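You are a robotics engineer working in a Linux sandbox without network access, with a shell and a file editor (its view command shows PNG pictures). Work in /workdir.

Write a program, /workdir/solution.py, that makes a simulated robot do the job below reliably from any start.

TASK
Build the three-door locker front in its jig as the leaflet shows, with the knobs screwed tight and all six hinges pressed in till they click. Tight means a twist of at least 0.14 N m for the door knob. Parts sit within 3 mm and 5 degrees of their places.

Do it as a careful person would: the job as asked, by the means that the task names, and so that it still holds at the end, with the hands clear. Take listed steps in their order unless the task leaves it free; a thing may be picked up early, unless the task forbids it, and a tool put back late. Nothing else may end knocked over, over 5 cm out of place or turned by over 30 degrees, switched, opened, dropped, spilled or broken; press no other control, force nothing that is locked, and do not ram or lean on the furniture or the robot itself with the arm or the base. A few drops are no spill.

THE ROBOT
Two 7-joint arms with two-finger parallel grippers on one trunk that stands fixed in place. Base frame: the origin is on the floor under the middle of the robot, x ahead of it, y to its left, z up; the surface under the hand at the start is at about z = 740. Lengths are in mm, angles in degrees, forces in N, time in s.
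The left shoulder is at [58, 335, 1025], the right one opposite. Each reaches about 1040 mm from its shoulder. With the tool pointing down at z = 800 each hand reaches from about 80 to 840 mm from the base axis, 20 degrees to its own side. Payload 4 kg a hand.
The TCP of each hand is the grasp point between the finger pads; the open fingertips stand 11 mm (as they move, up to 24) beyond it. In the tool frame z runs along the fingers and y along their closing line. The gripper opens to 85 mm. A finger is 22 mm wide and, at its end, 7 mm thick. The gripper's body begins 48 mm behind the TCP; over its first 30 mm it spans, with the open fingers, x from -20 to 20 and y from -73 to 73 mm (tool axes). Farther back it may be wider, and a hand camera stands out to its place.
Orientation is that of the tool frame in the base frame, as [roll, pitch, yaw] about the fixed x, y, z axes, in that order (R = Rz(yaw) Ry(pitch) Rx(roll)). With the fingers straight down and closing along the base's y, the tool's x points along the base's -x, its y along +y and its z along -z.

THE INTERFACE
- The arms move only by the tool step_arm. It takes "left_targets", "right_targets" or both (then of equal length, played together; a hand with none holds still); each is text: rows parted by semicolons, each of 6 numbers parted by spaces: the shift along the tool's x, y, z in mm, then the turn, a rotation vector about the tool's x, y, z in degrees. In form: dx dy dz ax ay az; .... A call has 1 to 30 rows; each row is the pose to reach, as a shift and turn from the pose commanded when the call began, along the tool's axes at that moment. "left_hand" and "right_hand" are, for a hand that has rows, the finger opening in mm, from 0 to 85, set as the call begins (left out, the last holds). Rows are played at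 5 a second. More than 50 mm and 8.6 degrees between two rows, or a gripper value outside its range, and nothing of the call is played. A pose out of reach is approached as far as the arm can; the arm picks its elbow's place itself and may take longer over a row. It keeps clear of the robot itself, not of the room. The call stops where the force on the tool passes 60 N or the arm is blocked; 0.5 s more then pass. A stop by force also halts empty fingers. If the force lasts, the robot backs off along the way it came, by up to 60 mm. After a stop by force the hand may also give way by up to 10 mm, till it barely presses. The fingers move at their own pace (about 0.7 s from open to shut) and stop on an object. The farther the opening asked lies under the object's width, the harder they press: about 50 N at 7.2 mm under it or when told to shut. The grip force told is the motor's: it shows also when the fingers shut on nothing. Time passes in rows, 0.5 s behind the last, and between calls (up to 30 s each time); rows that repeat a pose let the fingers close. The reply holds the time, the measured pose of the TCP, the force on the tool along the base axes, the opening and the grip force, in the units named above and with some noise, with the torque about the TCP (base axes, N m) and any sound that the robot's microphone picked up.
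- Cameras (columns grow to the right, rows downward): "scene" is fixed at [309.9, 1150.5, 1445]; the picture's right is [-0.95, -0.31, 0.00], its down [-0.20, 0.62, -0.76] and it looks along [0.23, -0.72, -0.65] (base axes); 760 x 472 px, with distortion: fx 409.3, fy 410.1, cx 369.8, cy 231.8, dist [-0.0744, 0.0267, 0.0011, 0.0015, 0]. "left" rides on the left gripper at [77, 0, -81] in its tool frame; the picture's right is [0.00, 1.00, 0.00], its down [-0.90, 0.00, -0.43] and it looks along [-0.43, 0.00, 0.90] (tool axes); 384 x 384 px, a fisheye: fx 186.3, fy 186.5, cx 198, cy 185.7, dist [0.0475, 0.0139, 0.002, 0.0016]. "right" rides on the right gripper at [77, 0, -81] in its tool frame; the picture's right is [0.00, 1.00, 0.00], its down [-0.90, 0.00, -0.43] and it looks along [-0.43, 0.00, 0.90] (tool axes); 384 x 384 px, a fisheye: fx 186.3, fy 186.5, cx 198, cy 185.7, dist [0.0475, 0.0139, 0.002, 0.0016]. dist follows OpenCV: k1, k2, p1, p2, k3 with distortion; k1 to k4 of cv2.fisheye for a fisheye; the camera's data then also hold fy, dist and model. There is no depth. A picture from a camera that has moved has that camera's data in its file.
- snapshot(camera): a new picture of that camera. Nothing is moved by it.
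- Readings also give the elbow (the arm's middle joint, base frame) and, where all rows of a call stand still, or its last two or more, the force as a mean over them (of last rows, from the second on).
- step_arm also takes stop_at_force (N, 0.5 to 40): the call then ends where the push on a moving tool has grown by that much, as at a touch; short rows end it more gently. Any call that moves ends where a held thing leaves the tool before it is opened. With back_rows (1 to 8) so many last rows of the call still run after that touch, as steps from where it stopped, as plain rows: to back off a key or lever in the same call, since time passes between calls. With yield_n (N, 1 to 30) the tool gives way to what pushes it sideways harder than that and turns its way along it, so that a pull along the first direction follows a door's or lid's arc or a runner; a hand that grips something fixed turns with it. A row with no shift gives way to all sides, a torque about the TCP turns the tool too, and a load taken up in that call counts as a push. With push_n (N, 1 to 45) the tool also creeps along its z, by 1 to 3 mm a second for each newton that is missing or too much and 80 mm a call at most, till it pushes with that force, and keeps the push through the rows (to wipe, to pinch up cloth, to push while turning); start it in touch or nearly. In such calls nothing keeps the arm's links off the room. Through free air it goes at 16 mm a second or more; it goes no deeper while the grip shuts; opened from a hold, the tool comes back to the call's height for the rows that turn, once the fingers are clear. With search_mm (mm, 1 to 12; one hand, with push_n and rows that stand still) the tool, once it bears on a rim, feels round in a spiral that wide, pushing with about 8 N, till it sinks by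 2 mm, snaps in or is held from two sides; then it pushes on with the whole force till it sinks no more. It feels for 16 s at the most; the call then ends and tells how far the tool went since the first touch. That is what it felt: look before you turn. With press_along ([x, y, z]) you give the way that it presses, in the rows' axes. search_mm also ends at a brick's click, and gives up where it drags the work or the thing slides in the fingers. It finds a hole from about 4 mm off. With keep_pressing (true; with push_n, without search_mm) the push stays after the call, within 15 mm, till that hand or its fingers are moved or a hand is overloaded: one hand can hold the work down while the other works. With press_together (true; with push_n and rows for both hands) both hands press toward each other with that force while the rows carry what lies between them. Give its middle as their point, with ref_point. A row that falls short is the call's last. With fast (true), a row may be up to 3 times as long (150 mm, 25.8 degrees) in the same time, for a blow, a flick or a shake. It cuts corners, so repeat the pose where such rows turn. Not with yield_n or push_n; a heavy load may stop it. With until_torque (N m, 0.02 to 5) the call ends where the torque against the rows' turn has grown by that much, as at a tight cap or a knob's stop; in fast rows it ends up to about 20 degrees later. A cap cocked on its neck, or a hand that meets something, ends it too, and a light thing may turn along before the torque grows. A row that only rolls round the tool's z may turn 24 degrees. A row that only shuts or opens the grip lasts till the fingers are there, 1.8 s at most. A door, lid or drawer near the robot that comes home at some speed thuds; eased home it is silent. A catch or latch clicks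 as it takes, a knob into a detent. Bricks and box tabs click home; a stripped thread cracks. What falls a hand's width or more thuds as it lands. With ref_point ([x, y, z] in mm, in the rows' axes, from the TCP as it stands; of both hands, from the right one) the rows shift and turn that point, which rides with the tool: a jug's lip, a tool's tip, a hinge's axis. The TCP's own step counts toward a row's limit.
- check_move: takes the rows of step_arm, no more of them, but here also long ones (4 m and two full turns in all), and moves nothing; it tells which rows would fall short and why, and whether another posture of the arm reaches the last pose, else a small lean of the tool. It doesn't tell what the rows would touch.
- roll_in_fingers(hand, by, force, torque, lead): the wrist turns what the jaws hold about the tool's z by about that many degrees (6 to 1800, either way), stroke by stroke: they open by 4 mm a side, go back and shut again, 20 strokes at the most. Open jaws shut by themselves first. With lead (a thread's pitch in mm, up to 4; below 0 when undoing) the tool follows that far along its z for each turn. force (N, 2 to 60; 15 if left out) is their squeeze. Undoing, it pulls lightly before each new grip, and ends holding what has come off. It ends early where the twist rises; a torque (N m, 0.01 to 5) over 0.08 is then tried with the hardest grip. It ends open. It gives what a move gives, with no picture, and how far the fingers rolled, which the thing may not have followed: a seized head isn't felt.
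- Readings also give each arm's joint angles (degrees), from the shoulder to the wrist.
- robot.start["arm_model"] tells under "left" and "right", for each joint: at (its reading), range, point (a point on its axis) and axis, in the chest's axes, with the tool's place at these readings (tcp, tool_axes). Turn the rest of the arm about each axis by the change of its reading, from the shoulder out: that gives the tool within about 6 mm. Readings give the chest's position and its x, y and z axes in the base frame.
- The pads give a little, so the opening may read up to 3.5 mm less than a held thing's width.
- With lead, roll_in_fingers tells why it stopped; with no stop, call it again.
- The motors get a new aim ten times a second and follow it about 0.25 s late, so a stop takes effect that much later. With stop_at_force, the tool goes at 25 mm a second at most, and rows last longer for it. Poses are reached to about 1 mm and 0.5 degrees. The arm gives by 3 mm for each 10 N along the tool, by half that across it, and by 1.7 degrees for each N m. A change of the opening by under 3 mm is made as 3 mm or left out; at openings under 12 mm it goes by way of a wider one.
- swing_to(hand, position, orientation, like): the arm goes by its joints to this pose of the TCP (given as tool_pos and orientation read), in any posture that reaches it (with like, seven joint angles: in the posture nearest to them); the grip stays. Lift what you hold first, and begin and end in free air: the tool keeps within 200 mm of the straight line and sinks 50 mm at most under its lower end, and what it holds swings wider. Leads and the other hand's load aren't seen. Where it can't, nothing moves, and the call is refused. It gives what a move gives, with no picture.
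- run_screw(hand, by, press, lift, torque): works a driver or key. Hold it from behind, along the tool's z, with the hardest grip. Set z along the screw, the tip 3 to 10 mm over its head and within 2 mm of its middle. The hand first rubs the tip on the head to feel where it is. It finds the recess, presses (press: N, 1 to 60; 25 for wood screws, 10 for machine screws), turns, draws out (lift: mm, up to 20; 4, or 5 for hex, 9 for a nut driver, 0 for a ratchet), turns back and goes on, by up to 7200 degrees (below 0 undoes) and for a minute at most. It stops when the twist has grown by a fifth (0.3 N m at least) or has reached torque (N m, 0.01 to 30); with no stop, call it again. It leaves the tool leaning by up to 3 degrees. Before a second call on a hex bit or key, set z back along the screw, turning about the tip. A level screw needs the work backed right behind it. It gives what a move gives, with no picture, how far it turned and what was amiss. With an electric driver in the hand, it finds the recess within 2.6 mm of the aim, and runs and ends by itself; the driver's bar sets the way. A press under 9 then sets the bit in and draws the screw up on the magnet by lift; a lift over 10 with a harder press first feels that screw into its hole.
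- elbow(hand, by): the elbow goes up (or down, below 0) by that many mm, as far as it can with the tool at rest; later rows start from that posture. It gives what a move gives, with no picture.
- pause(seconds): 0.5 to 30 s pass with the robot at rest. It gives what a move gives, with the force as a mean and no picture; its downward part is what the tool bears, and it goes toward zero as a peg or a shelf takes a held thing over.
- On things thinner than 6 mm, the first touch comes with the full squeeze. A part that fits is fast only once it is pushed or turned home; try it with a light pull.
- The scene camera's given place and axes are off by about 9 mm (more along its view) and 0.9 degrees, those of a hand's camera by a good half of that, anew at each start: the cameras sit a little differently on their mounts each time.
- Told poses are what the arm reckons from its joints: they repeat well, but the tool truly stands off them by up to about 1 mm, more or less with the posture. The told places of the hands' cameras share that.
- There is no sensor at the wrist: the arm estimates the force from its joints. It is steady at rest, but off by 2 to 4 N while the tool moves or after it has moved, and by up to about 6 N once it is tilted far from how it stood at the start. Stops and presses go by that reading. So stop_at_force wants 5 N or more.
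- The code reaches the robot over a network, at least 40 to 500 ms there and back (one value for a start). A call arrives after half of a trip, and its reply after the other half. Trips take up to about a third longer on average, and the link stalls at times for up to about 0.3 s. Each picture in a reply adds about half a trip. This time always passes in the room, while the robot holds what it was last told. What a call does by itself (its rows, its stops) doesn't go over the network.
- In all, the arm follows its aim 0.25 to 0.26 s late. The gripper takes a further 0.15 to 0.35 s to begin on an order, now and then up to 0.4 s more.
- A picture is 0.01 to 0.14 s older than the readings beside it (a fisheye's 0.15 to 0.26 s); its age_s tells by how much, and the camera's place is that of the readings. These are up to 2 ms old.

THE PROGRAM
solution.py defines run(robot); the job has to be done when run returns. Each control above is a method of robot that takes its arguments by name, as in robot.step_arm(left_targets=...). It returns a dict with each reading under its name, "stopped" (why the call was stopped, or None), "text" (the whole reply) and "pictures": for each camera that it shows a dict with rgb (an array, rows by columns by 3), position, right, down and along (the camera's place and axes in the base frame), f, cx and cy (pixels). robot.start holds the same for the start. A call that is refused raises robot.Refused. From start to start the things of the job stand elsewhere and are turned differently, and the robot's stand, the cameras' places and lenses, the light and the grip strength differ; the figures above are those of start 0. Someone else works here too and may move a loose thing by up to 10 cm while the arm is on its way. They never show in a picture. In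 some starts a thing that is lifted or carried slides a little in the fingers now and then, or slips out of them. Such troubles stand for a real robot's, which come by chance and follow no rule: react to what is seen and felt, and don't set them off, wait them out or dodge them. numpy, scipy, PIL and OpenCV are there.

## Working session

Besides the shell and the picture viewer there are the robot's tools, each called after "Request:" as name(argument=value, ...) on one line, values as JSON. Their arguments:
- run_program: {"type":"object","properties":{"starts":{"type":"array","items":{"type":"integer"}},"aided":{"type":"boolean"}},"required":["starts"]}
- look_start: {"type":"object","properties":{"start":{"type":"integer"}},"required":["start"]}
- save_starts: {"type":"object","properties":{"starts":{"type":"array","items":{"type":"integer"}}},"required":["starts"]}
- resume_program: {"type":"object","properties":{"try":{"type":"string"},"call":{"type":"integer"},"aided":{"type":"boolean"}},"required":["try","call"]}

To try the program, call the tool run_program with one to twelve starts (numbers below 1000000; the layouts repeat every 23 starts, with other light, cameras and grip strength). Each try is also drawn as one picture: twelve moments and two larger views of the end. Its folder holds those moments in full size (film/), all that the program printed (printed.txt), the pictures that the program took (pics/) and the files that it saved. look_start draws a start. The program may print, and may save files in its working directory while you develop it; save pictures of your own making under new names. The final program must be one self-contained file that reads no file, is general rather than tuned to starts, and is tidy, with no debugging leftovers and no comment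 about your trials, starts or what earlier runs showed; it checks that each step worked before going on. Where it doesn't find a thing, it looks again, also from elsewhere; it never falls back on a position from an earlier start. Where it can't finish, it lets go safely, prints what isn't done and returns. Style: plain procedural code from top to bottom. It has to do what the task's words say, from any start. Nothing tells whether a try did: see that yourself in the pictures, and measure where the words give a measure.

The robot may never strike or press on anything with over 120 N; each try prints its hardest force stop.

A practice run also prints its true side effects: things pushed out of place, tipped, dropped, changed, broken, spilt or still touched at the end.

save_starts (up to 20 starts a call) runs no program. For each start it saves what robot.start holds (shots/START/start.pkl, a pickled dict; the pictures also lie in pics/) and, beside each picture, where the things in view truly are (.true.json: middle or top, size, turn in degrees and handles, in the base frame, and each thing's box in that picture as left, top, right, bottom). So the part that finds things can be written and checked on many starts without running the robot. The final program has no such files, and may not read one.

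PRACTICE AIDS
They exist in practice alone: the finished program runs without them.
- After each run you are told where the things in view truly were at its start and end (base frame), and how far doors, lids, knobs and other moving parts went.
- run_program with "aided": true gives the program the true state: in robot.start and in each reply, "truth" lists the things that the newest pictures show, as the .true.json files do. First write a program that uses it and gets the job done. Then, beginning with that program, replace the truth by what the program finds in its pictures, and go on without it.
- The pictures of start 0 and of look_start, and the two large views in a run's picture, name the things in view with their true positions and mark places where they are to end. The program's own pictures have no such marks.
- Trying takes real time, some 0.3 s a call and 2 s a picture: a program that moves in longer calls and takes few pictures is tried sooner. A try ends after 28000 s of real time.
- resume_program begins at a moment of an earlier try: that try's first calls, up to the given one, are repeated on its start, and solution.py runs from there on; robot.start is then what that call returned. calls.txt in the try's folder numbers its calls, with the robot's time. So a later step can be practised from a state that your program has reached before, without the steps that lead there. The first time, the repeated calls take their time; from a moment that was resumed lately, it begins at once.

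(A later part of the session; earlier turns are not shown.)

```bash
cd /workdir; cat src/70_survey.py src/80_build.py
```

```text
# ------------------------------------------------------------------------------ looking around

SURVEY = {"right": ((445, -230, 0), (700, -200, 15)),
          "left": ((445, 230, 0), (700, 250, 15), (640, 640, 15), (445, 680, 0))}

# The camera's place over a door, and the tool's yaw, pitch and roll.
CALIBRATION = (((-35, 35, 125), (90, 0, 0)), ((35, -35, 200), (90, 12, 0)), ((0, 0, 110), (135, -22, 0)),
               ((30, -40, 115), (180, 0, 0)), ((-30, 0, 150), (180, -12, 20)), ((-35, -30, 120), (270, 0, 0)),
               ((20, 35, 170), (270, -15, -12)))


def survey(hand):
    views = []
    for x, y, pitch in SURVEY[hand]:
        travel(hand, tool_pose((x, y, 1040 + step_back()), 180, pitch), 85, hold=2)
        views.append(picture(hand))
    return views


def calibrate(hand, overview):
    """Finds how the camera sits on the hand, from pictures of a door. Returns those pictures."""
    points = grid_points((200, 900, -600, 1000), BLOCK_TOP + 18, 3)
    doors = find_rectangles(top_view(overview, ["orange"], points), points, (147, 157), range(-45, 45, 3), 3, 0.6)
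    if not doors:
        raise Trouble("no door is to be seen")
    door = min((pose for pose, _ in doors), key=lambda pose: np.linalg.norm(pose[:3, 3] - SHOULDER[hand]))
    views = []
    for (x, y, z), (yaw, pitch, roll) in CALIBRATION:
        pose = tool_pose((0, 0, 0), SIDE[hand] * yaw, pitch, roll)
        pose[:3, 3] = door[:3, 3] + (x, SIDE[hand] * y, z) - carried(pose, CAMERA_MOUNT[:3, 3])
        if reaches(hand, pose):
            move(hand, pose, hold=2)
            views.append(picture(hand))
    rise(hand, 100)
    for yaw in (0, 90) if len(views) > 3 else ():
        pose = door @ level(0, 0, 0, yaw)
        for spans in (28, 16, 8), (16, 8, 4), (8, 3, 1.5):
            pose, share = fit(views, BARE_DOOR, pose, (20, 20, 6, 3, 3, 5), spans, mount=True)
        note("calibrate", hand, share, state["mount"][hand])
        if share > 0.8:
            return views
        state["mount"][hand] = np.zeros(6)
    raise Trouble(f"the {hand} camera could not be calibrated")


def find_jig(views):
    points = grid_points((250, 950, -350, 870), BOARD, 3)
    found = find_rectangles(top_view(views, ["brown"], points), points, JIG["size"], np.arange(-6, 6.1, 0.5), 1, 0.3)
    if not found:
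        raise Trouble("the jig is not to be seen")
    state["jig"] = found[0][0]


def look_around():
    state.update(parts=[], fixtures=[], mount={hand: np.zeros(6) for hand in HANDS},
                 cast={hand: np.zeros(2) for hand in HANDS})
    views = []
    for hand in ("right", "left"):
        overview = survey(hand)
        balance_white(overview[:2])
        views += overview + calibrate(hand, overview)
    find_jig(views)
    take_stock(views)
    for kind in SHAPES:
        while missing(kind) and find_among(views, kind, state["jig"]):
            pass


def get_to_know_the_bench():
    for last_chance in (False, False, True):
        try:
            return look_around()
        except Trouble as trouble:
            if last_chance:
                raise
            print(f"Setback: {trouble}.")
            state["setbacks"] += 1


def look_down_on(point, height, asides=((0, 0),)):
    """Pictures of this place by the hand that is nearer to it, from over it or from aside."""
    hand = min(HANDS, key=lambda name: np.linalg.norm(point - SHOULDER[name]))
    x, y, _ = point - SHOULDER[hand]
    yaw = 180 + np.degrees(np.arctan2(y, x))
    return [look(hand, point + turn((0, 0, yaw)) @ (*aside, 0) * height, height, yaw) for aside in asides]


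def examine(kind, rough):
    """The pose of a part and how well it fits, from close pictures of three sides."""
    views = look_down_on(rough[:3, 3], 135 if kind in PIECES else 200, ((-0.25, 0.7), (0.15, 0), (-0.25, -0.7)))
    if kind in PIECES:
        pose, share = match_any_rest(without_small_parts(views), kind, rough)
        if kind == "hinge" and share > 0.7 and 8 < tilt_of(pose) < 50:
            edged, agreement = fit(views, SHAPES[kind], pose, (2, 2, 2, 4, 4, 4), (3, 2, 1.5))
            note("edged", between(pose, edged), agreement)
            pose = edged if agreement > 0.8 else pose
    else:
        near = [pose for pose, _ in candidates(views, kind) if gap(pose, rough) < 60]
        pose, share = best_of(recognise(views, kind, guess) for guess in near[:1] + [rough])
    views[1]["dbg"] = (kind, pose)
    note("examined", kind, rough[:2, 3], pose[:3, 3], tilt_of(pose), share)
    return pose, share


def find_among(views, kind, near):
    """Examines what may be a missing part in the views, the nearest first. Returns whether one was found."""
    before = missing(kind)
    for rough, _ in sorted(candidates(views, kind), key=lambda found: gap(found[0], near) - 500 * found[1]):
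        if missing(kind) == before:
            pose, share = examine(kind, rough)
            if share > (0.64 if kind in PIECES else 0.7):
                add_part(kind, pose)
    return missing(kind) < before


def search_for(kind, near):
    """Looks for a missing part: near a given place, from high up, and then closely all over the bench."""
    if find_among(look_down_on(np.r_[near[:2, 3], TABLE], 270), kind, near):
        return
    if not find_among(survey("right") + survey("left"), kind, near):
        places = [(x, y * np.sign(x), 0) for x in (-170, 20, 200) for y in (-520, -260, 0, 260, 520)]
        find_among([view for place in carried(state["jig"], places) for view in look_down_on(place, 250)], kind, near)


def find_lost_parts():
    for lost in [part for part in state["parts"] if part["lost"]]:
        state["parts"] = [part for part in state["parts"] if part is not lost]
        search_for(lost["kind"], lost["pose"])


# ------------------------------------------------------------------------------------- the job

# In the leaflet's order: the homes on the jig, and the height over them at which a part enters.
HOMES = {
    "plain rail": ([(-RAIL_X, 0, 18)], 11),
    "drilled rail": ([(RAIL_X, 0, 18)], 11),
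    "stile": ([(0, y, 18, 90) for y in NOTCHES], 18),
    "door": ([(0, y, 18) for y in BAYS], 18),
    "knob": ([(STUD_X, y, 38) for y in BAYS], 11),
    "hinge": ([(74.5, bay + y, 22.5) for bay in BAYS for y in HINGE_Y], 7.5),
}
KNOB_TORQUE = 0.28
PATIENCE = 20                           # moves and setbacks that one part may take


def empty_homes(kind):
    placed = [part["pose"] for part in state["parts"] if part["kind"] == kind and part["placed"]]
    homes = [state["jig"] @ level(*place) for place in HOMES[kind][0]]
    return [home for home in homes if all(gap(home, pose) > 15 for pose in placed)]


def landmarks(hand, yaw, height, shape, home, places):
    """Where the marks that should lie at these places around a home truly are."""
    marks = [level(*(home[:2, 3] + state["jig"][:2, :2] @ place), FRAME_TOP, yaw_of(state["jig"])) for place in places]
    view, found = look(hand, np.mean(marks, 0)[:3, 3], height, yaw), []
    for mark in marks:
        seen, share = fit([view], shape, mark, (3, 3, 0, 0, 0, 0), (4, 2.5, 1.5, 1.5))
        if share < 0.45:
            seen, share = fit([look(hand, mark[:3, 3], height, yaw)], shape, mark, (3, 3, 0, 0, 0, 0), (6, 4, 2.5, 1.5))
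        note("mark", seen[:2, 3] - home[:2, 3], share)
        if share < 0.45:
            raise Trouble("the place for a part is not to be seen")
        found.append(seen[:2, 3])
    return np.array(found)


def true_seat(kind, hand, grip, target):
    """The target, corrected by a close look at what the part has to fit into."""
    yaw, centre, jig = tool_angles(hand, target @ grip["pose"])[0], target[:3, 3], state["jig"]
    if kind == "stile":
        near, far = landmarks(hand, yaw, 170, NOTCH, target, ((-RAIL_X, 0), (RAIL_X, 0)))
    elif kind == "hinge":
        near, far = landmarks(hand, yaw, 129, HOLE, target, ((-11.5, 0), (11.5, 0)))
    elif kind == "door":
        holes = [(RAIL_X + RAIL_HOLE_X, y) for y in HINGE_Y]
        far = landmarks(hand, yaw, 140, HOLE, target, holes).mean(0)
        near = far - 2 * holes[0][0] * jig[:2, 0]
    elif kind == "knob":
        door = level(*centre, yaw_of(jig)) @ level(-STUD_X, 0, -20)
        door, share = fit([look(hand, centre, 140, yaw)], SHAPES["door"], door, (3, 3, 0, 0, 0, 1))
        note("stud", carried(door, (STUD_X, 0, 20)) - centre, share)
        if share < 0.3:
            raise Trouble("the door for a knob is not to be seen")
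        return frame(carried(door, (STUD_X, 0, 20)), target[:3, :3])
    else:
        views = [look(hand, carried(jig, (0, y, 0)), 175, yaw) for y in (290, -290)]
        seen, share = fit(views, JIG, jig, (4, 4, 0, 0, 0, 0.5), (8, 4, 2, 1.5))
        note("jig", seen[:3, 3], yaw_of(seen), between(jig, seen), share)
        if share < 0.35:
            raise Trouble("the jig's edges are not to be seen")
        state["jig"] = seen
        return seen @ inv(jig) @ target
    askew = np.degrees(np.arctan2(*(far - near)[::-1])) - yaw_of(jig)
    return level(*(near + far) / 2, centre[2], yaw_of(target) + askew)


def lower_into(target):
    """Lowers the load into its seat, and feels around for the seat if it bears on a rim."""
    hand, kind = state["load"]["hand"], state["load"]["part"]["kind"]
    rim, enough = HOMES[kind][1], 7.5 if kind == "knob" else 2.2
    for twist in (0, 0.5, -0.5):
        travel(hand, tool_for(target, rim + 16))
        check_load()
        aim = target @ level(0, 0, 0, twist)
        move(hand, tool_for(aim, rim + 4), pace=15, hold=1, within=1)
        feel(hand, tool_for(aim, -2), 6, 2)
        note("down", between(target, held_pose()))
        if still_held() and held_pose()[2, 3] - target[2, 3] > enough:
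            push(hand, 14, [tool(hand)] * 3, search_mm=5 if kind == "knob" else 3)
            note("search", between(target, held_pose()))
        if not still_held():
            raise Trouble(f"a {kind} slipped out of the fingers")
        if held_pose()[2, 3] - target[2, 3] < enough:
            return
        rise(hand, 15)
    raise Trouble(f"a {kind} does not go into its place")


def square_up(target):
    """Turns a hinge that is in its holes about the peg in the rail, which draws the door into line."""
    hand, now = state["load"]["hand"], held_pose()
    peg = frame(now[:3, 3] + 11.5 * state["jig"][:3, 0])
    askew = wrap(yaw_of(target) - yaw_of(state["jig"]), 180)
    note("askew", askew, wrap(yaw_of(now) - yaw_of(state["jig"]), 180))
    if abs(askew) > 1.2:
        move(hand, peg @ level(0, 0, 0, -1.2 * askew) @ inv(peg) @ tool(hand), pace=5, hold=1)


def screw_tight(hand, centre):
    """Turns the knob in the fingers, centred anew after each turn, until the twist has risen to the torque."""
    for _ in range(12):
        reply = order("roll_in_fingers", hand=hand, by=360, torque=KNOB_TORQUE, lead=1)
        rep(hand, "roll")
        if "rose to the torque" in reply["text"]:
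            return
        if read(hand, "width") < 35:
            break
        play(hand, [tool_pose(centre, tool_angles(hand, tool(hand))[0])] * 3)
    raise Trouble("a knob does not get tight")


def press_home(part):
    """Presses on a hinge's knuckle until it has clicked and does not pop out again when let go."""
    presses = islice(workable(part, part["pose"], PRESSES["hinge"]), 12)
    presses = sorted(presses, key=lambda choice: choice[1]["cost"] + 4 * (gap(tool(choice[0]), part["pose"]) > 250))
    if not presses:
        raise Trouble("a hinge is out of reach")
    hand, press = presses[0]
    for attempt in range(6):
        pops = state["heard"].count("pop")
        height = touch_top(hand, part, press)
        if abs(height) > 5.5:
            raise Trouble("a hinge is not in its holes")
        push(hand, 45, [tool(hand)] * 10)
        if attempt and "snap" not in state["heard"]:
            play(hand, [shifted(tool(hand), dz=-3)] * 3)
        note("pressed", height, tool(hand)[2, 3] - (part["pose"] @ press["pose"])[2, 3], read(hand, "wrist_force"), state["heard"])
        rise(hand, 40)
        if (part["placed"] or "snap" in state["heard"]) and state["heard"].count("pop") == pops:
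            note("stays", state["heard"])
            state["heard"] = ""
            return
    raise Trouble("a hinge does not click")


def check_seat(hand, part):
    """Looks whether the part lies flush in its place."""
    kind, target = part["kind"], part["pose"]
    view = look(hand, target[:3, 3], 125 if kind in PIECES else 170, tool_angles(hand, tool(hand))[0])
    pose, share = fit([view], SHAPES[kind], target, (3, 3, 5, 0, 0, 0) if kind == "knob" else (3, 3, 5, 3, 3, 1))
    note("verify", kind, between(target, pose), share)
    view["dbg"] = (kind, pose)
    if share < 0.45 or gap(pose, target) > 4.5 or pose[2, 3] - target[2, 3] > (4 if kind in PIECES else 2.6):
        raise Trouble(f"a {kind} does not lie flush in its place")


def carry_out(how, part, hand, grip, target):
    """Makes one planned move, unless a close look calls for a new plan."""
    kind = part["kind"]
    in_place = how == "fit" and lies_in(part, target)
    if how == "fit" and not in_place:
        target = true_seat(kind, hand, grip, target)
    if not inspect(hand, part, grip):
        return
    if how == "drag":
        return drag(hand, part, grip, target)
    if how == "relay":
        grasp(hand, part, grip)
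        lift()
        return lay_down(target)
    if in_place:
        target = flattened(part["pose"], target[2, 3])
    if kind == "knob" or not in_place:
        grasp(hand, part, grip)
        if not in_place:
            lift()
            lower_into(target)
        if kind == "knob":
            part["pose"] = held_pose()
            screw_tight(hand, (target @ grip["pose"])[:3, 3])
        if kind == "hinge":
            square_up(target)
        release()
    part["pose"] = target
    check_seat(hand, part)
    if kind == "hinge":
        press_home(part)
    part["placed"] = True


def set_back(trouble, parts):
    """Notes a setback, after which these parts have to be found anew."""
    print(f"Setback: {trouble}.")
    note("SETBACK", trouble, traceback.format_exc() * (not isinstance(trouble, Trouble)))
    for part in parts:
        part.update(placed=False, lost=True)
    state.update(setbacks=state["setbacks"] + 1, upset=True)


def install(kind):
    """Fills the empty homes of one kind.

    After a setback it lets go, finds the part anew and goes on; after a further one, with another grip.
    """
    patience = PATIENCE
    while empty_homes(kind):
        if patience <= 0:
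            raise Trouble(f"{len(empty_homes(kind))} of the {SHAPES[kind]['count']} {kind}s could not be fitted")
        in_doubt, grips, patience = [], [], patience - 1
        try:
            if state["upset"]:
                let_go()
            find_lost_parts()
            if not loose(kind):
                search_for(kind, state["jig"])
            if not loose(kind):
                patience -= 6
                raise Trouble(f"no loose {kind} is to be seen")
            in_doubt = loose(kind)
            step = next_move(kind, empty_homes(kind))
            note("step", kind, step["how"], step["hand"], step["grip"]["cost"], step["part"]["pose"][:2, 3], step["target"][:2, 3], tilt_of(step["target"]))
            in_doubt, grips = [step["part"]], [step["part"]["pose"] @ step["grip"]["pose"]]
            carry_out(step["how"], step["part"], step["hand"], step["grip"], step["target"])
            if step["part"]["placed"]:
                patience = PATIENCE
                state.update(setbacks=0, tried=[])
            mark(f"{kind}{len(empty_homes(kind))}")
        except (Trouble, ValueError) as trouble:
            state["tried"] += grips if state["setbacks"] else []
            set_back(trouble, in_doubt)


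def go_over_hinges():
    """Presses every hinge once more, as fitting one may loosen its neighbour."""
    for part in sorted(state["parts"], key=lambda part: part["pose"][1, 3]):
        if part["kind"] == "hinge":
            try:
                press_home(part)
            except Trouble as trouble:
                set_back(trouble, [part])
                install("hinge")


def run(robot):
    state.update(robot=robot, reading=robot.start, load=None, heard="", setbacks=0, tried=[], upset=False)
    to_do = list(HOMES)
    try:
        get_to_know_the_bench()
        mark("known")
        while to_do:
            install(to_do[0])
            if to_do[0] == "hinge":
                go_over_hinges()
            to_do.pop(0)
        print("The locker front is built.")
    except Exception as trouble:
        note("STOPPED", traceback.format_exc())
        print(f"Stopped: {trouble}. Not done: {', '.join(kind + 's' for kind in to_do)}.")
    try:
        let_go()
        for hand in HANDS:
            travel(hand, PARKING[hand])
    except Exception as trouble:
        print(f"The hands are not parked: {trouble}.")
```

```bash
cd /workdir; cat src/20_camera.py src/30_shapes.py; cat dev/mkset.py dev/L.py dev/T.py
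```

```text
# ------------------------------------------------------------------------------------- cameras

CAMERA_MOUNT = frame((77, 0, -81), np.array([[0, -0.9026, -0.4305], [1, 0, 0], [0, -0.4305, 0.9026]]))


def box_points(x, y, z, step):
    sides = [np.linspace(a, b, int(np.ceil(abs(b - a) / step)) + 1) for a, b in (x, y, z)]
    return np.stack(np.meshgrid(*sides), -1).reshape(-1, 3)


def gripper_boxes(opening):
    """Finger pads, finger links and palm, as ranges along the tool's axes."""
    tip, half = tip_length(opening), opening / 2
    boxes = [((-38, 38), (-42, 42), (-140, -52))]
    for s in (1, -1):
        boxes.append(((-11, 11), (s * half, s * (half + 8)), (tip - 36, tip)))
        boxes.append(((-15, 15), (s * max(half - 6, 0), s * (half + 31)), (tip - 58, tip - 36)))
        boxes.append(((-20, 20), (0, s * (52 + half / 2)), (-78, tip - 58)))
    return boxes


def camera_of(view, offset=None):
    """The camera's pose, from the tool's pose and the calibrated offset of its mount."""
    return nudged(view["tool"] @ CAMERA_MOUNT, state["mount"][view["hand"]] if offset is None else offset)


def pixels(view, points, camera=None):
    q = carried(inv(camera_of(view) if camera is None else camera), points)
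    radius = np.maximum(np.hypot(q[..., 0], q[..., 1]), 1e-9)
    angle = np.arctan2(radius, q[..., 2])
    scale = angle * np.polyval(np.r_[view["dist"][3::-1], 1], angle * angle) / radius
    return np.stack([view["cx"] + view["f"] * q[..., 0] * scale, view["cy"] + view["fy"] * q[..., 1] * scale], -1)


def clear_pixels(view):
    """Mask of the pixels that show the scene rather than the lens rim, the gripper or its load."""
    calibrated = state["mount"][view["hand"]].any()
    if view.get("masked") != (calibrated, len(view["hidden"])):
        mask = np.zeros(view["rgb"].shape[:2], np.uint8)
        cv2.circle(mask, (int(view["cx"]), int(view["cy"])), int(view["f"] * 1.12), 1, -1)
        for points in view["hidden"]:
            outline = cv2.convexHull(pixels(view, points).astype(np.float32))
            cv2.fillConvexPoly(mask, outline.round().astype(np.int32), 0)
        margin = np.ones((5, 5) if calibrated else (31, 31), np.uint8)
        view.update(mask=cv2.erode(mask, margin, borderValue=0), masked=(calibrated, len(view["hidden"])))
    return view["mask"]


def picture(hand):
    """A picture from the hand's camera. The hand must have stood still for two rows."""
    view = dict(order("snapshot", camera=hand)["pictures"][hand])
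    hidden = [carried(tool(hand), box_points(*box, 12)) for box in gripper_boxes(float(read(hand, "width")))]
    view.update(hand=hand, tool=tool(hand), hidden=hidden)
    return view


def log_colours(view):
    logs = np.log(cv2.GaussianBlur(view["rgb"].astype(np.float32), (0, 0), 0.7) + 2)
    cast = state["cast"][view["hand"]]
    return logs[..., 0] - logs[..., 1] - cast[0], logs[..., 1] - logs[..., 2] - cast[1], logs[..., 1]


def ground_light(view):
    """The logarithm of the bench's brightness in this picture."""
    if "ground" not in view:
        red, yellow, light = log_colours(view)
        plain = (clear_pixels(view) > 0) & (yellow > 0.06) & (yellow < 0.36) & (light > 3.7)
        ground = np.r_[light[plain & (red < -0.07)], light[plain & (red > 0.13) & (light < 5.05)] + 0.22]
        view["ground"] = np.median(ground) if len(ground) > 1500 else 4.7
    return view["ground"]


def balance_white(views):
    """Takes out a camera's colour cast, by the green of the bench."""
    red, yellow, light = np.concatenate([np.array(log_colours(view))[:, clear_pixels(view) > 0] for view in views], 1)
    green = (red < -0.05) & (yellow > 0) & (yellow < 0.4) & (light > 3.7)
    if green.sum() > 3000:
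        state["cast"][views[0]["hand"]] += (np.median(red[green]) + 0.19, np.median(yellow[green]) - 0.2)


def exposure(view):
    return np.exp(1.6 * (ground_light(view) - 4.7))


def ramp(value, low, high):
    return np.clip((value - low) / (high - low), 0, 1)


def colour_maps(view):
    """Per pixel, from 0 to 1: how well it passes for bench, jig, door, pine or a black part."""
    if "maps" not in view:
        red, yellow, light = log_colours(view)
        light = light - ground_light(view)
        orange = ramp(yellow, 0.38, 0.5) * ramp(red, 0.12, 0.22) * ramp(light, -0.7, -0.4)
        dim = ramp(light, -0.9, -0.7) * ramp(light, 0.5, 0.35)
        neutral = ramp(red, -0.13, -0.07) * ramp(red + yellow + np.minimum(light + 0.85, 0) / 2, 0.37, 0.3)
        view["maps"] = {
            "green": ramp(red, 0, -0.06) * dim,
            "brown": ramp(red, 0.05, 0.11) * dim * (1 - orange),
            "orange": orange,
            "pale": ramp(light, 0.2, 0.4) * ramp(red, -0.09, -0.04) * ramp(yellow, 0.5, 0.4),
            "black": np.float32(ramp(light, -0.25, -0.5) * neutral),
        }
    return view["maps"]


def grid_points(area, z, cell):
    xs, ys = np.arange(area[0], area[1], cell), np.arange(area[2], area[3], cell)
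    return np.stack(np.broadcast_arrays(xs[:, None], ys[None, :], z), -1)


def sample(image, where):
    where = where.astype(np.float32)
    return cv2.remap(image.astype(np.float32), where[..., 0], where[..., 1], cv2.INTER_LINEAR)


def top_view(views, colours, points):
    """Colour maps added up on a level grid, each place taken from the steepest views of it."""
    total, weights = 0, 1e-12
    for view in views:
        where = pixels(view, points)
        ray = camera_of(view)[:3, 3] - points
        distance = np.linalg.norm(ray, axis=-1)
        weight = (sample(clear_pixels(view), where) > 0.99) * (ray[..., 2] / distance) ** 16 * (300 / distance) ** 3
        total = total + weight * sample(sum(colour_maps(view)[colour] for colour in colours), where)
        weights = weights + weight
    return np.minimum(total / weights, 1).astype(np.float32)


def rectangle_kernel(size, yaw, cell, rim):
    """Weights that average a turned rectangle and take off the average of a rim around it."""
    half = int(np.hypot(size[0] / 2 + rim[1], size[1] / 2 + rim[1]) / cell) + 1
    x, y = np.meshgrid(*[np.arange(-half, half + 1) * cell] * 2, indexing="ij")
    c, s = heading(yaw)
    out_x, out_y = abs(c * x + s * y) - size[0] / 2, abs(c * y - s * x) - size[1] / 2
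    inside = np.maximum(out_x, out_y) < -1
    sides = (out_x > rim[0]) & (out_x < rim[1]) & (out_y < 0)
    ends = (out_y > rim[0]) & (out_y < rim[1]) & (out_x < 0)
    return (inside / inside.sum() - 0.6 * sides / sides.sum() - 0.4 * ends / ends.sum()).astype(np.float32)


def find_rectangles(image, points, size, yaws, count, least, rim=(3, 13)):
    """Poses and scores of the best separate rectangles of this size in a top view."""
    cell = points[1, 0, 0] - points[0, 0, 0]
    best, best_yaw = np.full(image.shape, -1.0), np.zeros(image.shape)
    for yaw in yaws:
        score = cv2.filter2D(image, -1, rectangle_kernel(size, yaw, cell, rim), borderType=cv2.BORDER_CONSTANT)
        best_yaw[score > best] = yaw
        best = np.maximum(best, score)
    found = []
    while len(found) < count and best.max() > least:
        at = np.unravel_index(np.argmax(best), best.shape)
        pose = level(*points[at], best_yaw[at])
        found.append((pose, best[at]))
        local = carried(inv(pose), points)
        best[(abs(local[..., 0]) < size[0] * 0.9) & (abs(local[..., 1]) < size[1] * 0.8)] = -1
    return found


# -------------------------------------------------------------------------------- edge fitting
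# An outline is an array of rows: a point on an edge, the edge's outward normal, +1 if the inside
# is the brighter side or -1 if it is the darker one, and a group (along y, along x, or round).

def straight_edge(start, end, sign=1):
    """The outside lies to the right of the way from start to end."""
    start, end = np.array(start, float), np.array(end, float)
    length = np.linalg.norm(end - start)
    dx, dy = (end - start) / length
    places = np.linspace(2, length - 2, max(int(length / 3), 4))
    return np.array([[start[0] + s * dx, start[1] + s * dy, 0, dy, -dx, 0, sign, round(abs(dx))] for s in places])


def box_edges(x, y, sign=1):
    corners = [(x[0], y[0]), (x[1], y[0]), (x[1], y[1]), (x[0], y[1])]
    return np.vstack([straight_edge(corners[k], corners[(k + 1) % 4], sign) for k in range(4)])


def round_edges(centres, radius, sign, count=12):
    normals = heading(np.arange(count) * 360 / count).T
    return np.array([[x + radius * a, y + radius * b, 0, a, b, 0, sign, 2] for x, y in centres for a, b in normals])


def edges_toward(outline, eye):
    """Leaves out the straight edges whose side face the eye sees, as their place is ambiguous."""
    return outline[(outline[:, 7] == 2) | (((outline[:, :3] - eye) * outline[:, 3:6]).sum(1) > -3)]


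def edge_slopes(view, shape, outline, pose, span, camera):
    """Slope of the picture across each edge point, for offsets of up to span mm.

    Returns the offsets, the slopes, the points' pixels and their pixel step for 1 mm outward.
    """
    points, normals = carried(pose, outline[:, :3]), outline[:, 3:6] @ pose[:3, :3].T
    at = pixels(view, points, camera)
    tangent = pixels(view, points + np.cross(pose[:3, 2], normals) * 0.5, camera) - at
    tangent /= np.linalg.norm(tangent, axis=1, keepdims=True)
    step = (pixels(view, points + normals * 0.5, camera) - at) * 2
    step -= tangent * (step * tangent).sum(1, keepdims=True)
    offsets = np.arange(-span - 1.6, span + 1.61, 0.2)
    where = at[:, None] + step[:, None] * offsets[None, :, None]
    if shape["mix"] not in view:
        view[shape["mix"]] = spline_filter((view["rgb"] / 255) ** 1.6 @ shape["mix"] / exposure(view), mode="nearest")
    profiles = map_coordinates(view[shape["mix"]], [where[..., 1], where[..., 0]], mode="nearest", prefilter=False)
    slopes = -gaussian_filter1d(profiles, 2.0, order=1, axis=1) * outline[:, 6:7] / 0.2
    slopes /= np.maximum(np.linalg.norm(step, axis=1, keepdims=True), 0.3)
    slopes[sample(clear_pixels(view), where)[:, 8:-8].min(1) < 0.99] = np.nan
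    return offsets[7:-7], slopes[:, 7:-7], at, step


def edge_points(view, shape, pose, span, camera):
    """The outline's rows that are in sight, those that are found, their pixels and normals."""
    eye = carried(inv(pose), camera[:3, 3])
    outline = edges_toward(shape["outline"], eye)
    outline = outline[np.hypot(*(outline[:, :2] - eye[:2]).T) < 1.9 * eye[2]]
    if not len(outline):
        return outline, outline, np.zeros((0, 2)), np.zeros((0, 2))
    offsets, slopes, at, step = edge_slopes(view, shape, outline, pose, span, camera)
    in_sight = ~np.isnan(slopes[:, 0])
    slopes = np.nan_to_num(slopes)
    peak = 1 + np.argmax(slopes[:, 1:-1] * np.exp(-0.5 * (offsets[1:-1] / span) ** 2), 1)
    rows = np.arange(len(outline))
    for _ in range(3):
        rising = np.sign(slopes[rows, peak + 1] - slopes[rows, peak - 1]).astype(int)
        peak = np.clip(peak + rising * (slopes[rows, peak + rising] > slopes[rows, peak]), 1, len(offsets) - 2)
    a, b, c = slopes[rows, peak - 1], slopes[rows, peak], slopes[rows, peak + 1]
    found = in_sight & (b > shape["faint"]) & (b >= a) & (b >= c)
    offset = offsets[peak] + 0.1 * (a - c) / np.minimum(a - 2 * b + c, -1e-9)
    normal = step / np.linalg.norm(step, axis=1, keepdims=True)
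    return outline[in_sight], outline[found], (at + step * offset[:, None])[found], normal[found]


def fit(views, shape, pose, spread, spans=(7, 3.5, 2, 1.5), pivot=np.eye(4), mount=False):
    """Fits a shape's outline to the views.

    spread holds how far the pose may be off along and about the axes of the pivot, a frame on the
    part (0 where it is certain). Returns the pose and the share of the outline in sight that
    agrees with it; its worst group counts most. With mount, the camera is calibrated on the way.
    """
    hand = views[0]["hand"]
    spread = np.r_[spread, 0.3, (10, 10, 10, 1.5, 1.5, 1.5) if mount else np.zeros(6)]
    free = spread > 0
    values = np.zeros(13)

    def unpack(trial):
        full = np.zeros(13)
        full[free] = trial
        cameras = [camera_of(view, state["mount"][hand] + full[7:] if mount else None) for view in views]
        return nudged(pose @ pivot, full) @ inv(pivot), full[6], cameras

    def errors(trial):
        placed, swell, cameras = unpack(trial)
        return np.concatenate([
            ((pixels(view, carried(placed, rows[:, :3]), camera) - at) * normal).sum(1) + swell * rows[:, 6]
            for view, camera, (_, rows, at, normal) in zip(views, cameras, seen)])

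    def residuals(trial):
        error = errors(trial) / max(0.5, span / 4)
        return np.r_[np.sign(error) * np.sqrt(np.log1p(error ** 2)), trial / spread[free]]

    for span in spans:
        placed, _, cameras = unpack(values[free])
        seen = [edge_points(view, shape, placed, span, camera) for view, camera in zip(views, cameras)]
        if sum(len(found[1]) for found in seen) < 8:
            return pose, 0.0
        values[free] = least_squares(residuals, values[free], x_scale=spread[free], max_nfev=15, ftol=1e-4).x
    in_sight, found = (np.concatenate([rows[k][:, 7] for rows in seen]) for k in (0, 1))
    agreeing = found[abs(errors(values[free])) < 0.8]
    shares = [((agreeing == group).sum() + 0.5) / ((in_sight == group).sum() + 1)
              for group in set(shape["outline"][:, 7])]
    if mount:
        state["mount"][hand] = state["mount"][hand] + values[7:]
    return unpack(values[free])[0], float(np.mean(shares) + min(shares)) / 2


# --------------------------------------------------------------------------------------- parts

BOARD = TABLE + 9                       # top of the jig's board
FRAME_TOP = BOARD + 18
BLOCK_TOP, TRAY_TOP = TABLE + 22, TABLE + 14
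BENCH = (-288, 462, -685, 685)          # the bench top around the jig's middle
RAIL_X = 93                             # the rails' middles, to both sides of the jig's middle
NOTCHES = (-294, -98, 98, 294)
BAYS = (-196, 0, 196)
HINGE_Y = (-48, 48)                     # from a door's middle
RAIL_HOLE_X, DOOR_HOLE_X, STUD_X = -7, 62.7, -45.5

RAIL_ENDS = np.r_[-337, [y + side for y in NOTCHES for side in (-18.3, 18.3)], 337].reshape(-1, 2)
RAIL_EDGES = np.vstack([box_edges((-18, 18), y) for y in RAIL_ENDS])
RAIL_HOLES = round_edges([(RAIL_HOLE_X, bay + y) for bay in BAYS for y in HINGE_Y], 3.8, -1)
DOOR_EDGES = box_edges((-73.5, 73.5), (-78.5, 78.5))
DOOR_HOLES = round_edges([(DOOR_HOLE_X, y) for y in HINGE_Y], 3.8, -1)
JIG_EDGES = box_edges((-127.5, 127.5), (-355, 355))
HINGE_EDGES = box_edges((-21, 21), (-15, 15), -1)

# depth and rise reach from a part's frame down to its foot and up to its top; turns are the yaws
# at which it fits alike; mix weighs red, green and blue so that its edges stand out.
PINE = dict(colour="pale", mix=(0.5, 0.3, 0.2), faint=0.015, depth=18, rise=0)
BLACK = dict(colour="black", mix=(0.2, 0.6, 0.2), faint=0.006)
SHAPES = {
    "door": dict(colour="orange", mix=(1, 0, -0.6), faint=0.012, depth=18, rise=0, size=(147, 157), count=3,
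                 mix_aloft=(1, -0.6, -0.9), turns=(0,), outline=np.vstack([DOOR_EDGES, DOOR_HOLES])),
    "drilled rail": dict(PINE, size=(36, 674), count=1, turns=(0,), outline=np.vstack([RAIL_EDGES, RAIL_HOLES])),
    "plain rail": dict(PINE, size=(36, 674), count=1, turns=(0, 180), outline=RAIL_EDGES),
    "stile": dict(PINE, size=(36, 222), count=4, turns=(0, 180), outline=box_edges((-18, 18), (-111, 111))),
    "hinge": dict(BLACK, depth=11, rise=8, size=(42, 32), count=6, turns=(0, 180), outline=np.vstack([
        HINGE_EDGES[(abs(HINGE_EDGES[:, 0]) > 9) & (np.hypot(*HINGE_EDGES[:, :2].T) < 23.5)],
        round_edges([(-11.5, 0), (11.5, 0)], 3.5, 1)])),
    "knob": dict(BLACK, depth=20, rise=6, size=(30, 30), count=3, turns=range(0, 360, 30),
                 outline=round_edges([(0, 0)], 15, -1, 36)),
}
JIG = dict(mix=(1, -1, 0), faint=0.003, size=(255, 710),
           outline=JIG_EDGES[(abs(JIG_EDGES[:, 1]) < 300) | (abs(JIG_EDGES[:, 0]) < 55)])
NOTCH_EDGES = np.vstack([box_edges((-18, 18), y) for y in ((-42, -18.3), (18.3, 42))])
NOTCH_EDGES[abs(NOTCH_EDGES[:, 1]) < 19, 7] = 2
NOTCH = dict(PINE, outline=NOTCH_EDGES[abs(NOTCH_EDGES[:, 1]) < 41])
HOLE = dict(mix=(0.7, 0.3, 0), faint=0.015, outline=round_edges([(0, 0)], 3.8, -1, 20))
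BARE_DOOR = dict(SHAPES["door"], outline=DOOR_EDGES)
LEAFLET_FOOT = dict(mix=(1, -0.7, 0), faint=0.01,
                    outline=np.array([[0, y, 0, -1, 0, 0, 1, 2] for y in range(-190, 191, 5)]))


def aloft(shape):
    """The shape as it stands out best over the pine frame."""
    return dict(shape, mix=shape.get("mix_aloft", shape["mix"]))


def rings(*sections, x=0.0):
    """Points on level circles, each given by its radius and its height."""
    return np.array([(x + r * a, r * b, z) for r, z in sections for a, b in heading(np.arange(0, 360, 24)).T])


# The small parts as convex pieces from the foot up, black (1) or bright (0), and the turns from
# upright in which they come to rest after a fall.
PIECES = {
    "knob": [(rings((9.5, -20), (7, -3)), 1), (rings((15, -3), (15, 5), (11, 6)), 1)],
    "hinge": [*[(rings((2.5, -11), (3.3, -9), (3.3, -2), x=x), 0) for x in (-11.5, 11.5)],
              (np.vstack([box_points((-x, x), (-y, y), (-2, 0), 50) for x, y in ((21, 13), (19, 15))]), 1),
              *[(rings((3.3, 0), x=x), 0) for x in (-11.5, 11.5)],
              (rings((4, -16), (4, 16))[:, (0, 2, 1)] + 4 * UP, 1)],
}
RESTS = {"knob": ((0, 0, 0), (0, 72, 0), (0, 180, 0)),
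         "hinge": ((0, 0, 0), (33, 0, 0), (88, 0, 0), (0, 160, 0), (0, 180, 0))}
exec(open('/workdir/dev/L.py').read())
import re
cases=[]
for s in (0,12,5,6,17,9,21,2):
    run=f'031_start{s}'; V=load(run); N=open(f'runs/{run}/notes.txt').read().split('\n'); seen=[]
    base={k:state[k] for k in ('jig','mount','cast','leaflet','fixtures')}
    for a,b in zip(N,N[1:]):
        m=re.match(r'\[\d+ t\d+ v(\d+)\] examined (plain rail|drilled rail|stile|door) \[([^\]]*)\] \[([^\]]*)\] (\S+) (\S+)',a)
        t=re.search(r'truth \[([^\]]*)\] (\S+) tilt (\S+) \[([^\]]*)\] mine yaw (\S+)',b)
        if m and t:
            n=int(m[1]); rough=np.array(m[3].split(),float); c=np.array(t[1].split(','),float)
            key=(m[2],*c); real=np.hypot(*(c[:2]-rough))<70
            if sum(k==key for k in seen)<2:
                seen.append(key)
                cases.append(dict(run=s,n=n,kind=m[2],rough=level(*rough,758,float(t[5])),centre=c,yaw=float(t[2]),tilt=float(t[3]),real=real,old=float(m[6]),base=base,
                                  views=[{k:v for k,v in w.items() if k not in('dbg',)} for w in V[n-2:n+1]]))
pickle.dump(cases,open('/tmp/set.pkl','wb')); print(len(cases),sum(c['real'] for c in cases),sum(c['real'] and c['old']>0.7 for c in cases))
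import sys,pickle,json,glob,numpy as np,cv2
sys.path.insert(0,'/workdir/dev')
from geo import mont
src=''.join(open(f).read() for f in sorted(glob.glob('/workdir/src/[0-9]*.py')))
exec(compile(src,'all.py','exec'))
np.set_printoptions(suppress=True,precision=2,linewidth=200)
def load(run):
    d=pickle.load(open(f'/workdir/runs/{run}/log.pkl','rb')); state.clear(); state.update(d['state']); return d['views']
def topim(view,x,y,z,w,h,res):
    "up=+x right=-y"
    u,v=np.meshgrid(np.arange(int(w/res))*res,np.arange(int(h/res))*res)
    P=np.stack([x+h/2-v,y+w/2-u,0*u+z],-1); m=pixels(view,P).astype(np.float32)
    return cv2.remap(view['rgb'],m[...,0],m[...,1],cv2.INTER_CUBIC)[:,:,::-1].copy()
def mosaic(views,area,z,cell):
    pts=grid_points(area,z,cell); tot=0;W=1e-12
    for view in views:
        where=pixels(view,pts); ray=camera_of(view)[:3,3]-pts
        w=((sample(clear_pixels(view),where)>0.99)*(ray[...,2]/np.linalg.norm(ray,axis=-1))**16)[...,None]
        tot=tot+w*sample(view['rgb'],where);W=W+w
    return np.clip(tot/W,0,255).astype(np.uint8)[::-1,::-1,::-1].copy()
def load(run):
    d=pickle.load(open(f'/workdir/runs/{run}/log.pkl','rb')); state.clear(); state.update(d["state"]); state.setdefault("tried",[]); state.setdefault("setbacks",0)
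    for v in d['views']:
        if 'hidden' not in v: v['hidden']=[carried(v['tool'], box_points(*box, 12)) for box in gripper_boxes(v['opening'])]
    return d['views']
def truth(s):
    seen={}
    for n in range(s%23,130,23):
        for f in glob.glob(f'/workdir/shots/{n}/pics/*.true.json'):
            for t in json.load(open(f))['things']:
                if not any(k[0]==t['name'] and np.hypot(k[1][0]-t['centre'][0],k[1][1]-t['centre'][1])<5 for k in seen): seen[(t['name'],tuple(t['centre']))]=t
    return list(seen.values())
def jig_of(s):
    d=min([t['centre'] for t in truth(s) if t['name']=='locker door'],key=lambda c:c[1]); return level(round(d[0]+10,-1),round(d[1]+478,-1),BOARD)
def draw(view,shape,pose,scale=3,im=None,col=(0,255,255)):
    if im is None:
        im=cv2.resize(view['rgb'][:,:,::-1],None,fx=scale,fy=scale,interpolation=cv2.INTER_CUBIC)
        m=cv2.resize(clear_pixels(view),None,fx=scale,fy=scale,interpolation=cv2.INTER_NEAREST); cv2.drawContours(im,cv2.findContours(m,cv2.RETR_LIST,cv2.CHAIN_APPROX_NONE)[0],-1,(255,0,0),1)
    if shape is not None:
        for p in pixels(view,carried(pose,shape['outline'][:,:3])): cv2.circle(im,tuple(int(round(v)) for v in (p+0.5)*scale-0.5),1,col,-1)
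    return im
def note(*a): print(*a)
def homes_of(kind): return [state["jig"] @ level(*place) for place in HOMES[kind][0]]
exec(open('/workdir/dev/L.py').read())
import time
note=lambda *a:None
KIND={'locker door':'door','door knob':'knob'}
def truth_state(s,rng=None,leaf=None,noise=0):
    rng=rng or np.random.default_rng(s); jig=jig_of(s); state.clear(); state.update(jig=jig,parts=[],fixtures=[],tried=[],setbacks=0)
    for t in truth(s):
        k=KIND.get(t['name'],t['name']); x,y,_=t['centre']+noise*rng.normal(size=3); yaw=t['yaw']+noise*rng.normal()/2
        if k in('plain rail','drilled rail'): p=level(x,y,758,yaw+90)
        elif k=='stile': p=level(x,y,758,yaw)
        elif k=='door': p=level(x,y,780,yaw+90)
        elif k=='knob': p=level(x,y,760,0)
        else: continue
        add_part(k,p)
    for x in(-225,-151):
        for y in(-416,-478,-540): add_part('hinge',jig@level(x,y,TRAY_TOP+2-BOARD))
    state['fixtures'].append((jig@level(-183,-478,5),(126,164)))
    for _ in range(200):
        l=leaf if leaf is not None else (rng.uniform(218,252),rng.uniform(-50,75),rng.uniform(-5,5))
        L=jig@level(l[0],l[1],-9,l[2]); face=L@frame(axes=turn((0,-60,0)))@level(150,0,2)
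        if leaf is not None or all(outside(carried(p['pose'],part_points('stile')),L@level(80,0,0),(160,420)).min()>4 for p in loose('stile')): break
    state['leaflet']=L; state['fixtures'].append((face,(320,440))); return l
def simulate(kinds,rng=None,slip=0):
    out=[]
    for kind in kinds:
        homes=[h for h in homes_of(kind) if all(gap(h,p['pose'])>5 for p in state['parts'] if p['kind']==kind and p['placed'])]; o=kind[:5]+':'
        while homes and len(o)<120:
            try: m=next_move(kind,homes)
            except Trouble: o+=f' FAIL{len(homes)}'+str([(p['pose'][:2,3].round(),round(yaw_of(p['pose']))) for p in loose(kind)]); break
            o+=f" {m['hand'][0].upper()}{m['grip']['cost']:.0f}"+({'relay':'>'+m['part']['kind'][0],'drag':f"~{gap(m['part']['pose'],m['target']):.0f}",'fit':''}[m['how']])
            m['part']['pose']=m['target']
            if m['how']=='drag' and slip: m['part']['pose']=m['target']@level(*rng.normal(size=2)*slip,0,rng.normal()*slip)
            if m['how']=='fit': m['part']['placed']=True; homes=[h for h in homes if gap(h,m['target'])>5]
        out.append(o)
    return ' | '.join(out)
def built(s,left=1):
    truth_state(s)
    for k in HOMES:
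        for p,h in list(zip(loose(k),homes_of(k)))[left*(k=='hinge'):]: p.update(pose=h,placed=True)
    return loose('hinge')[0],empty_homes('hinge')[0]
```

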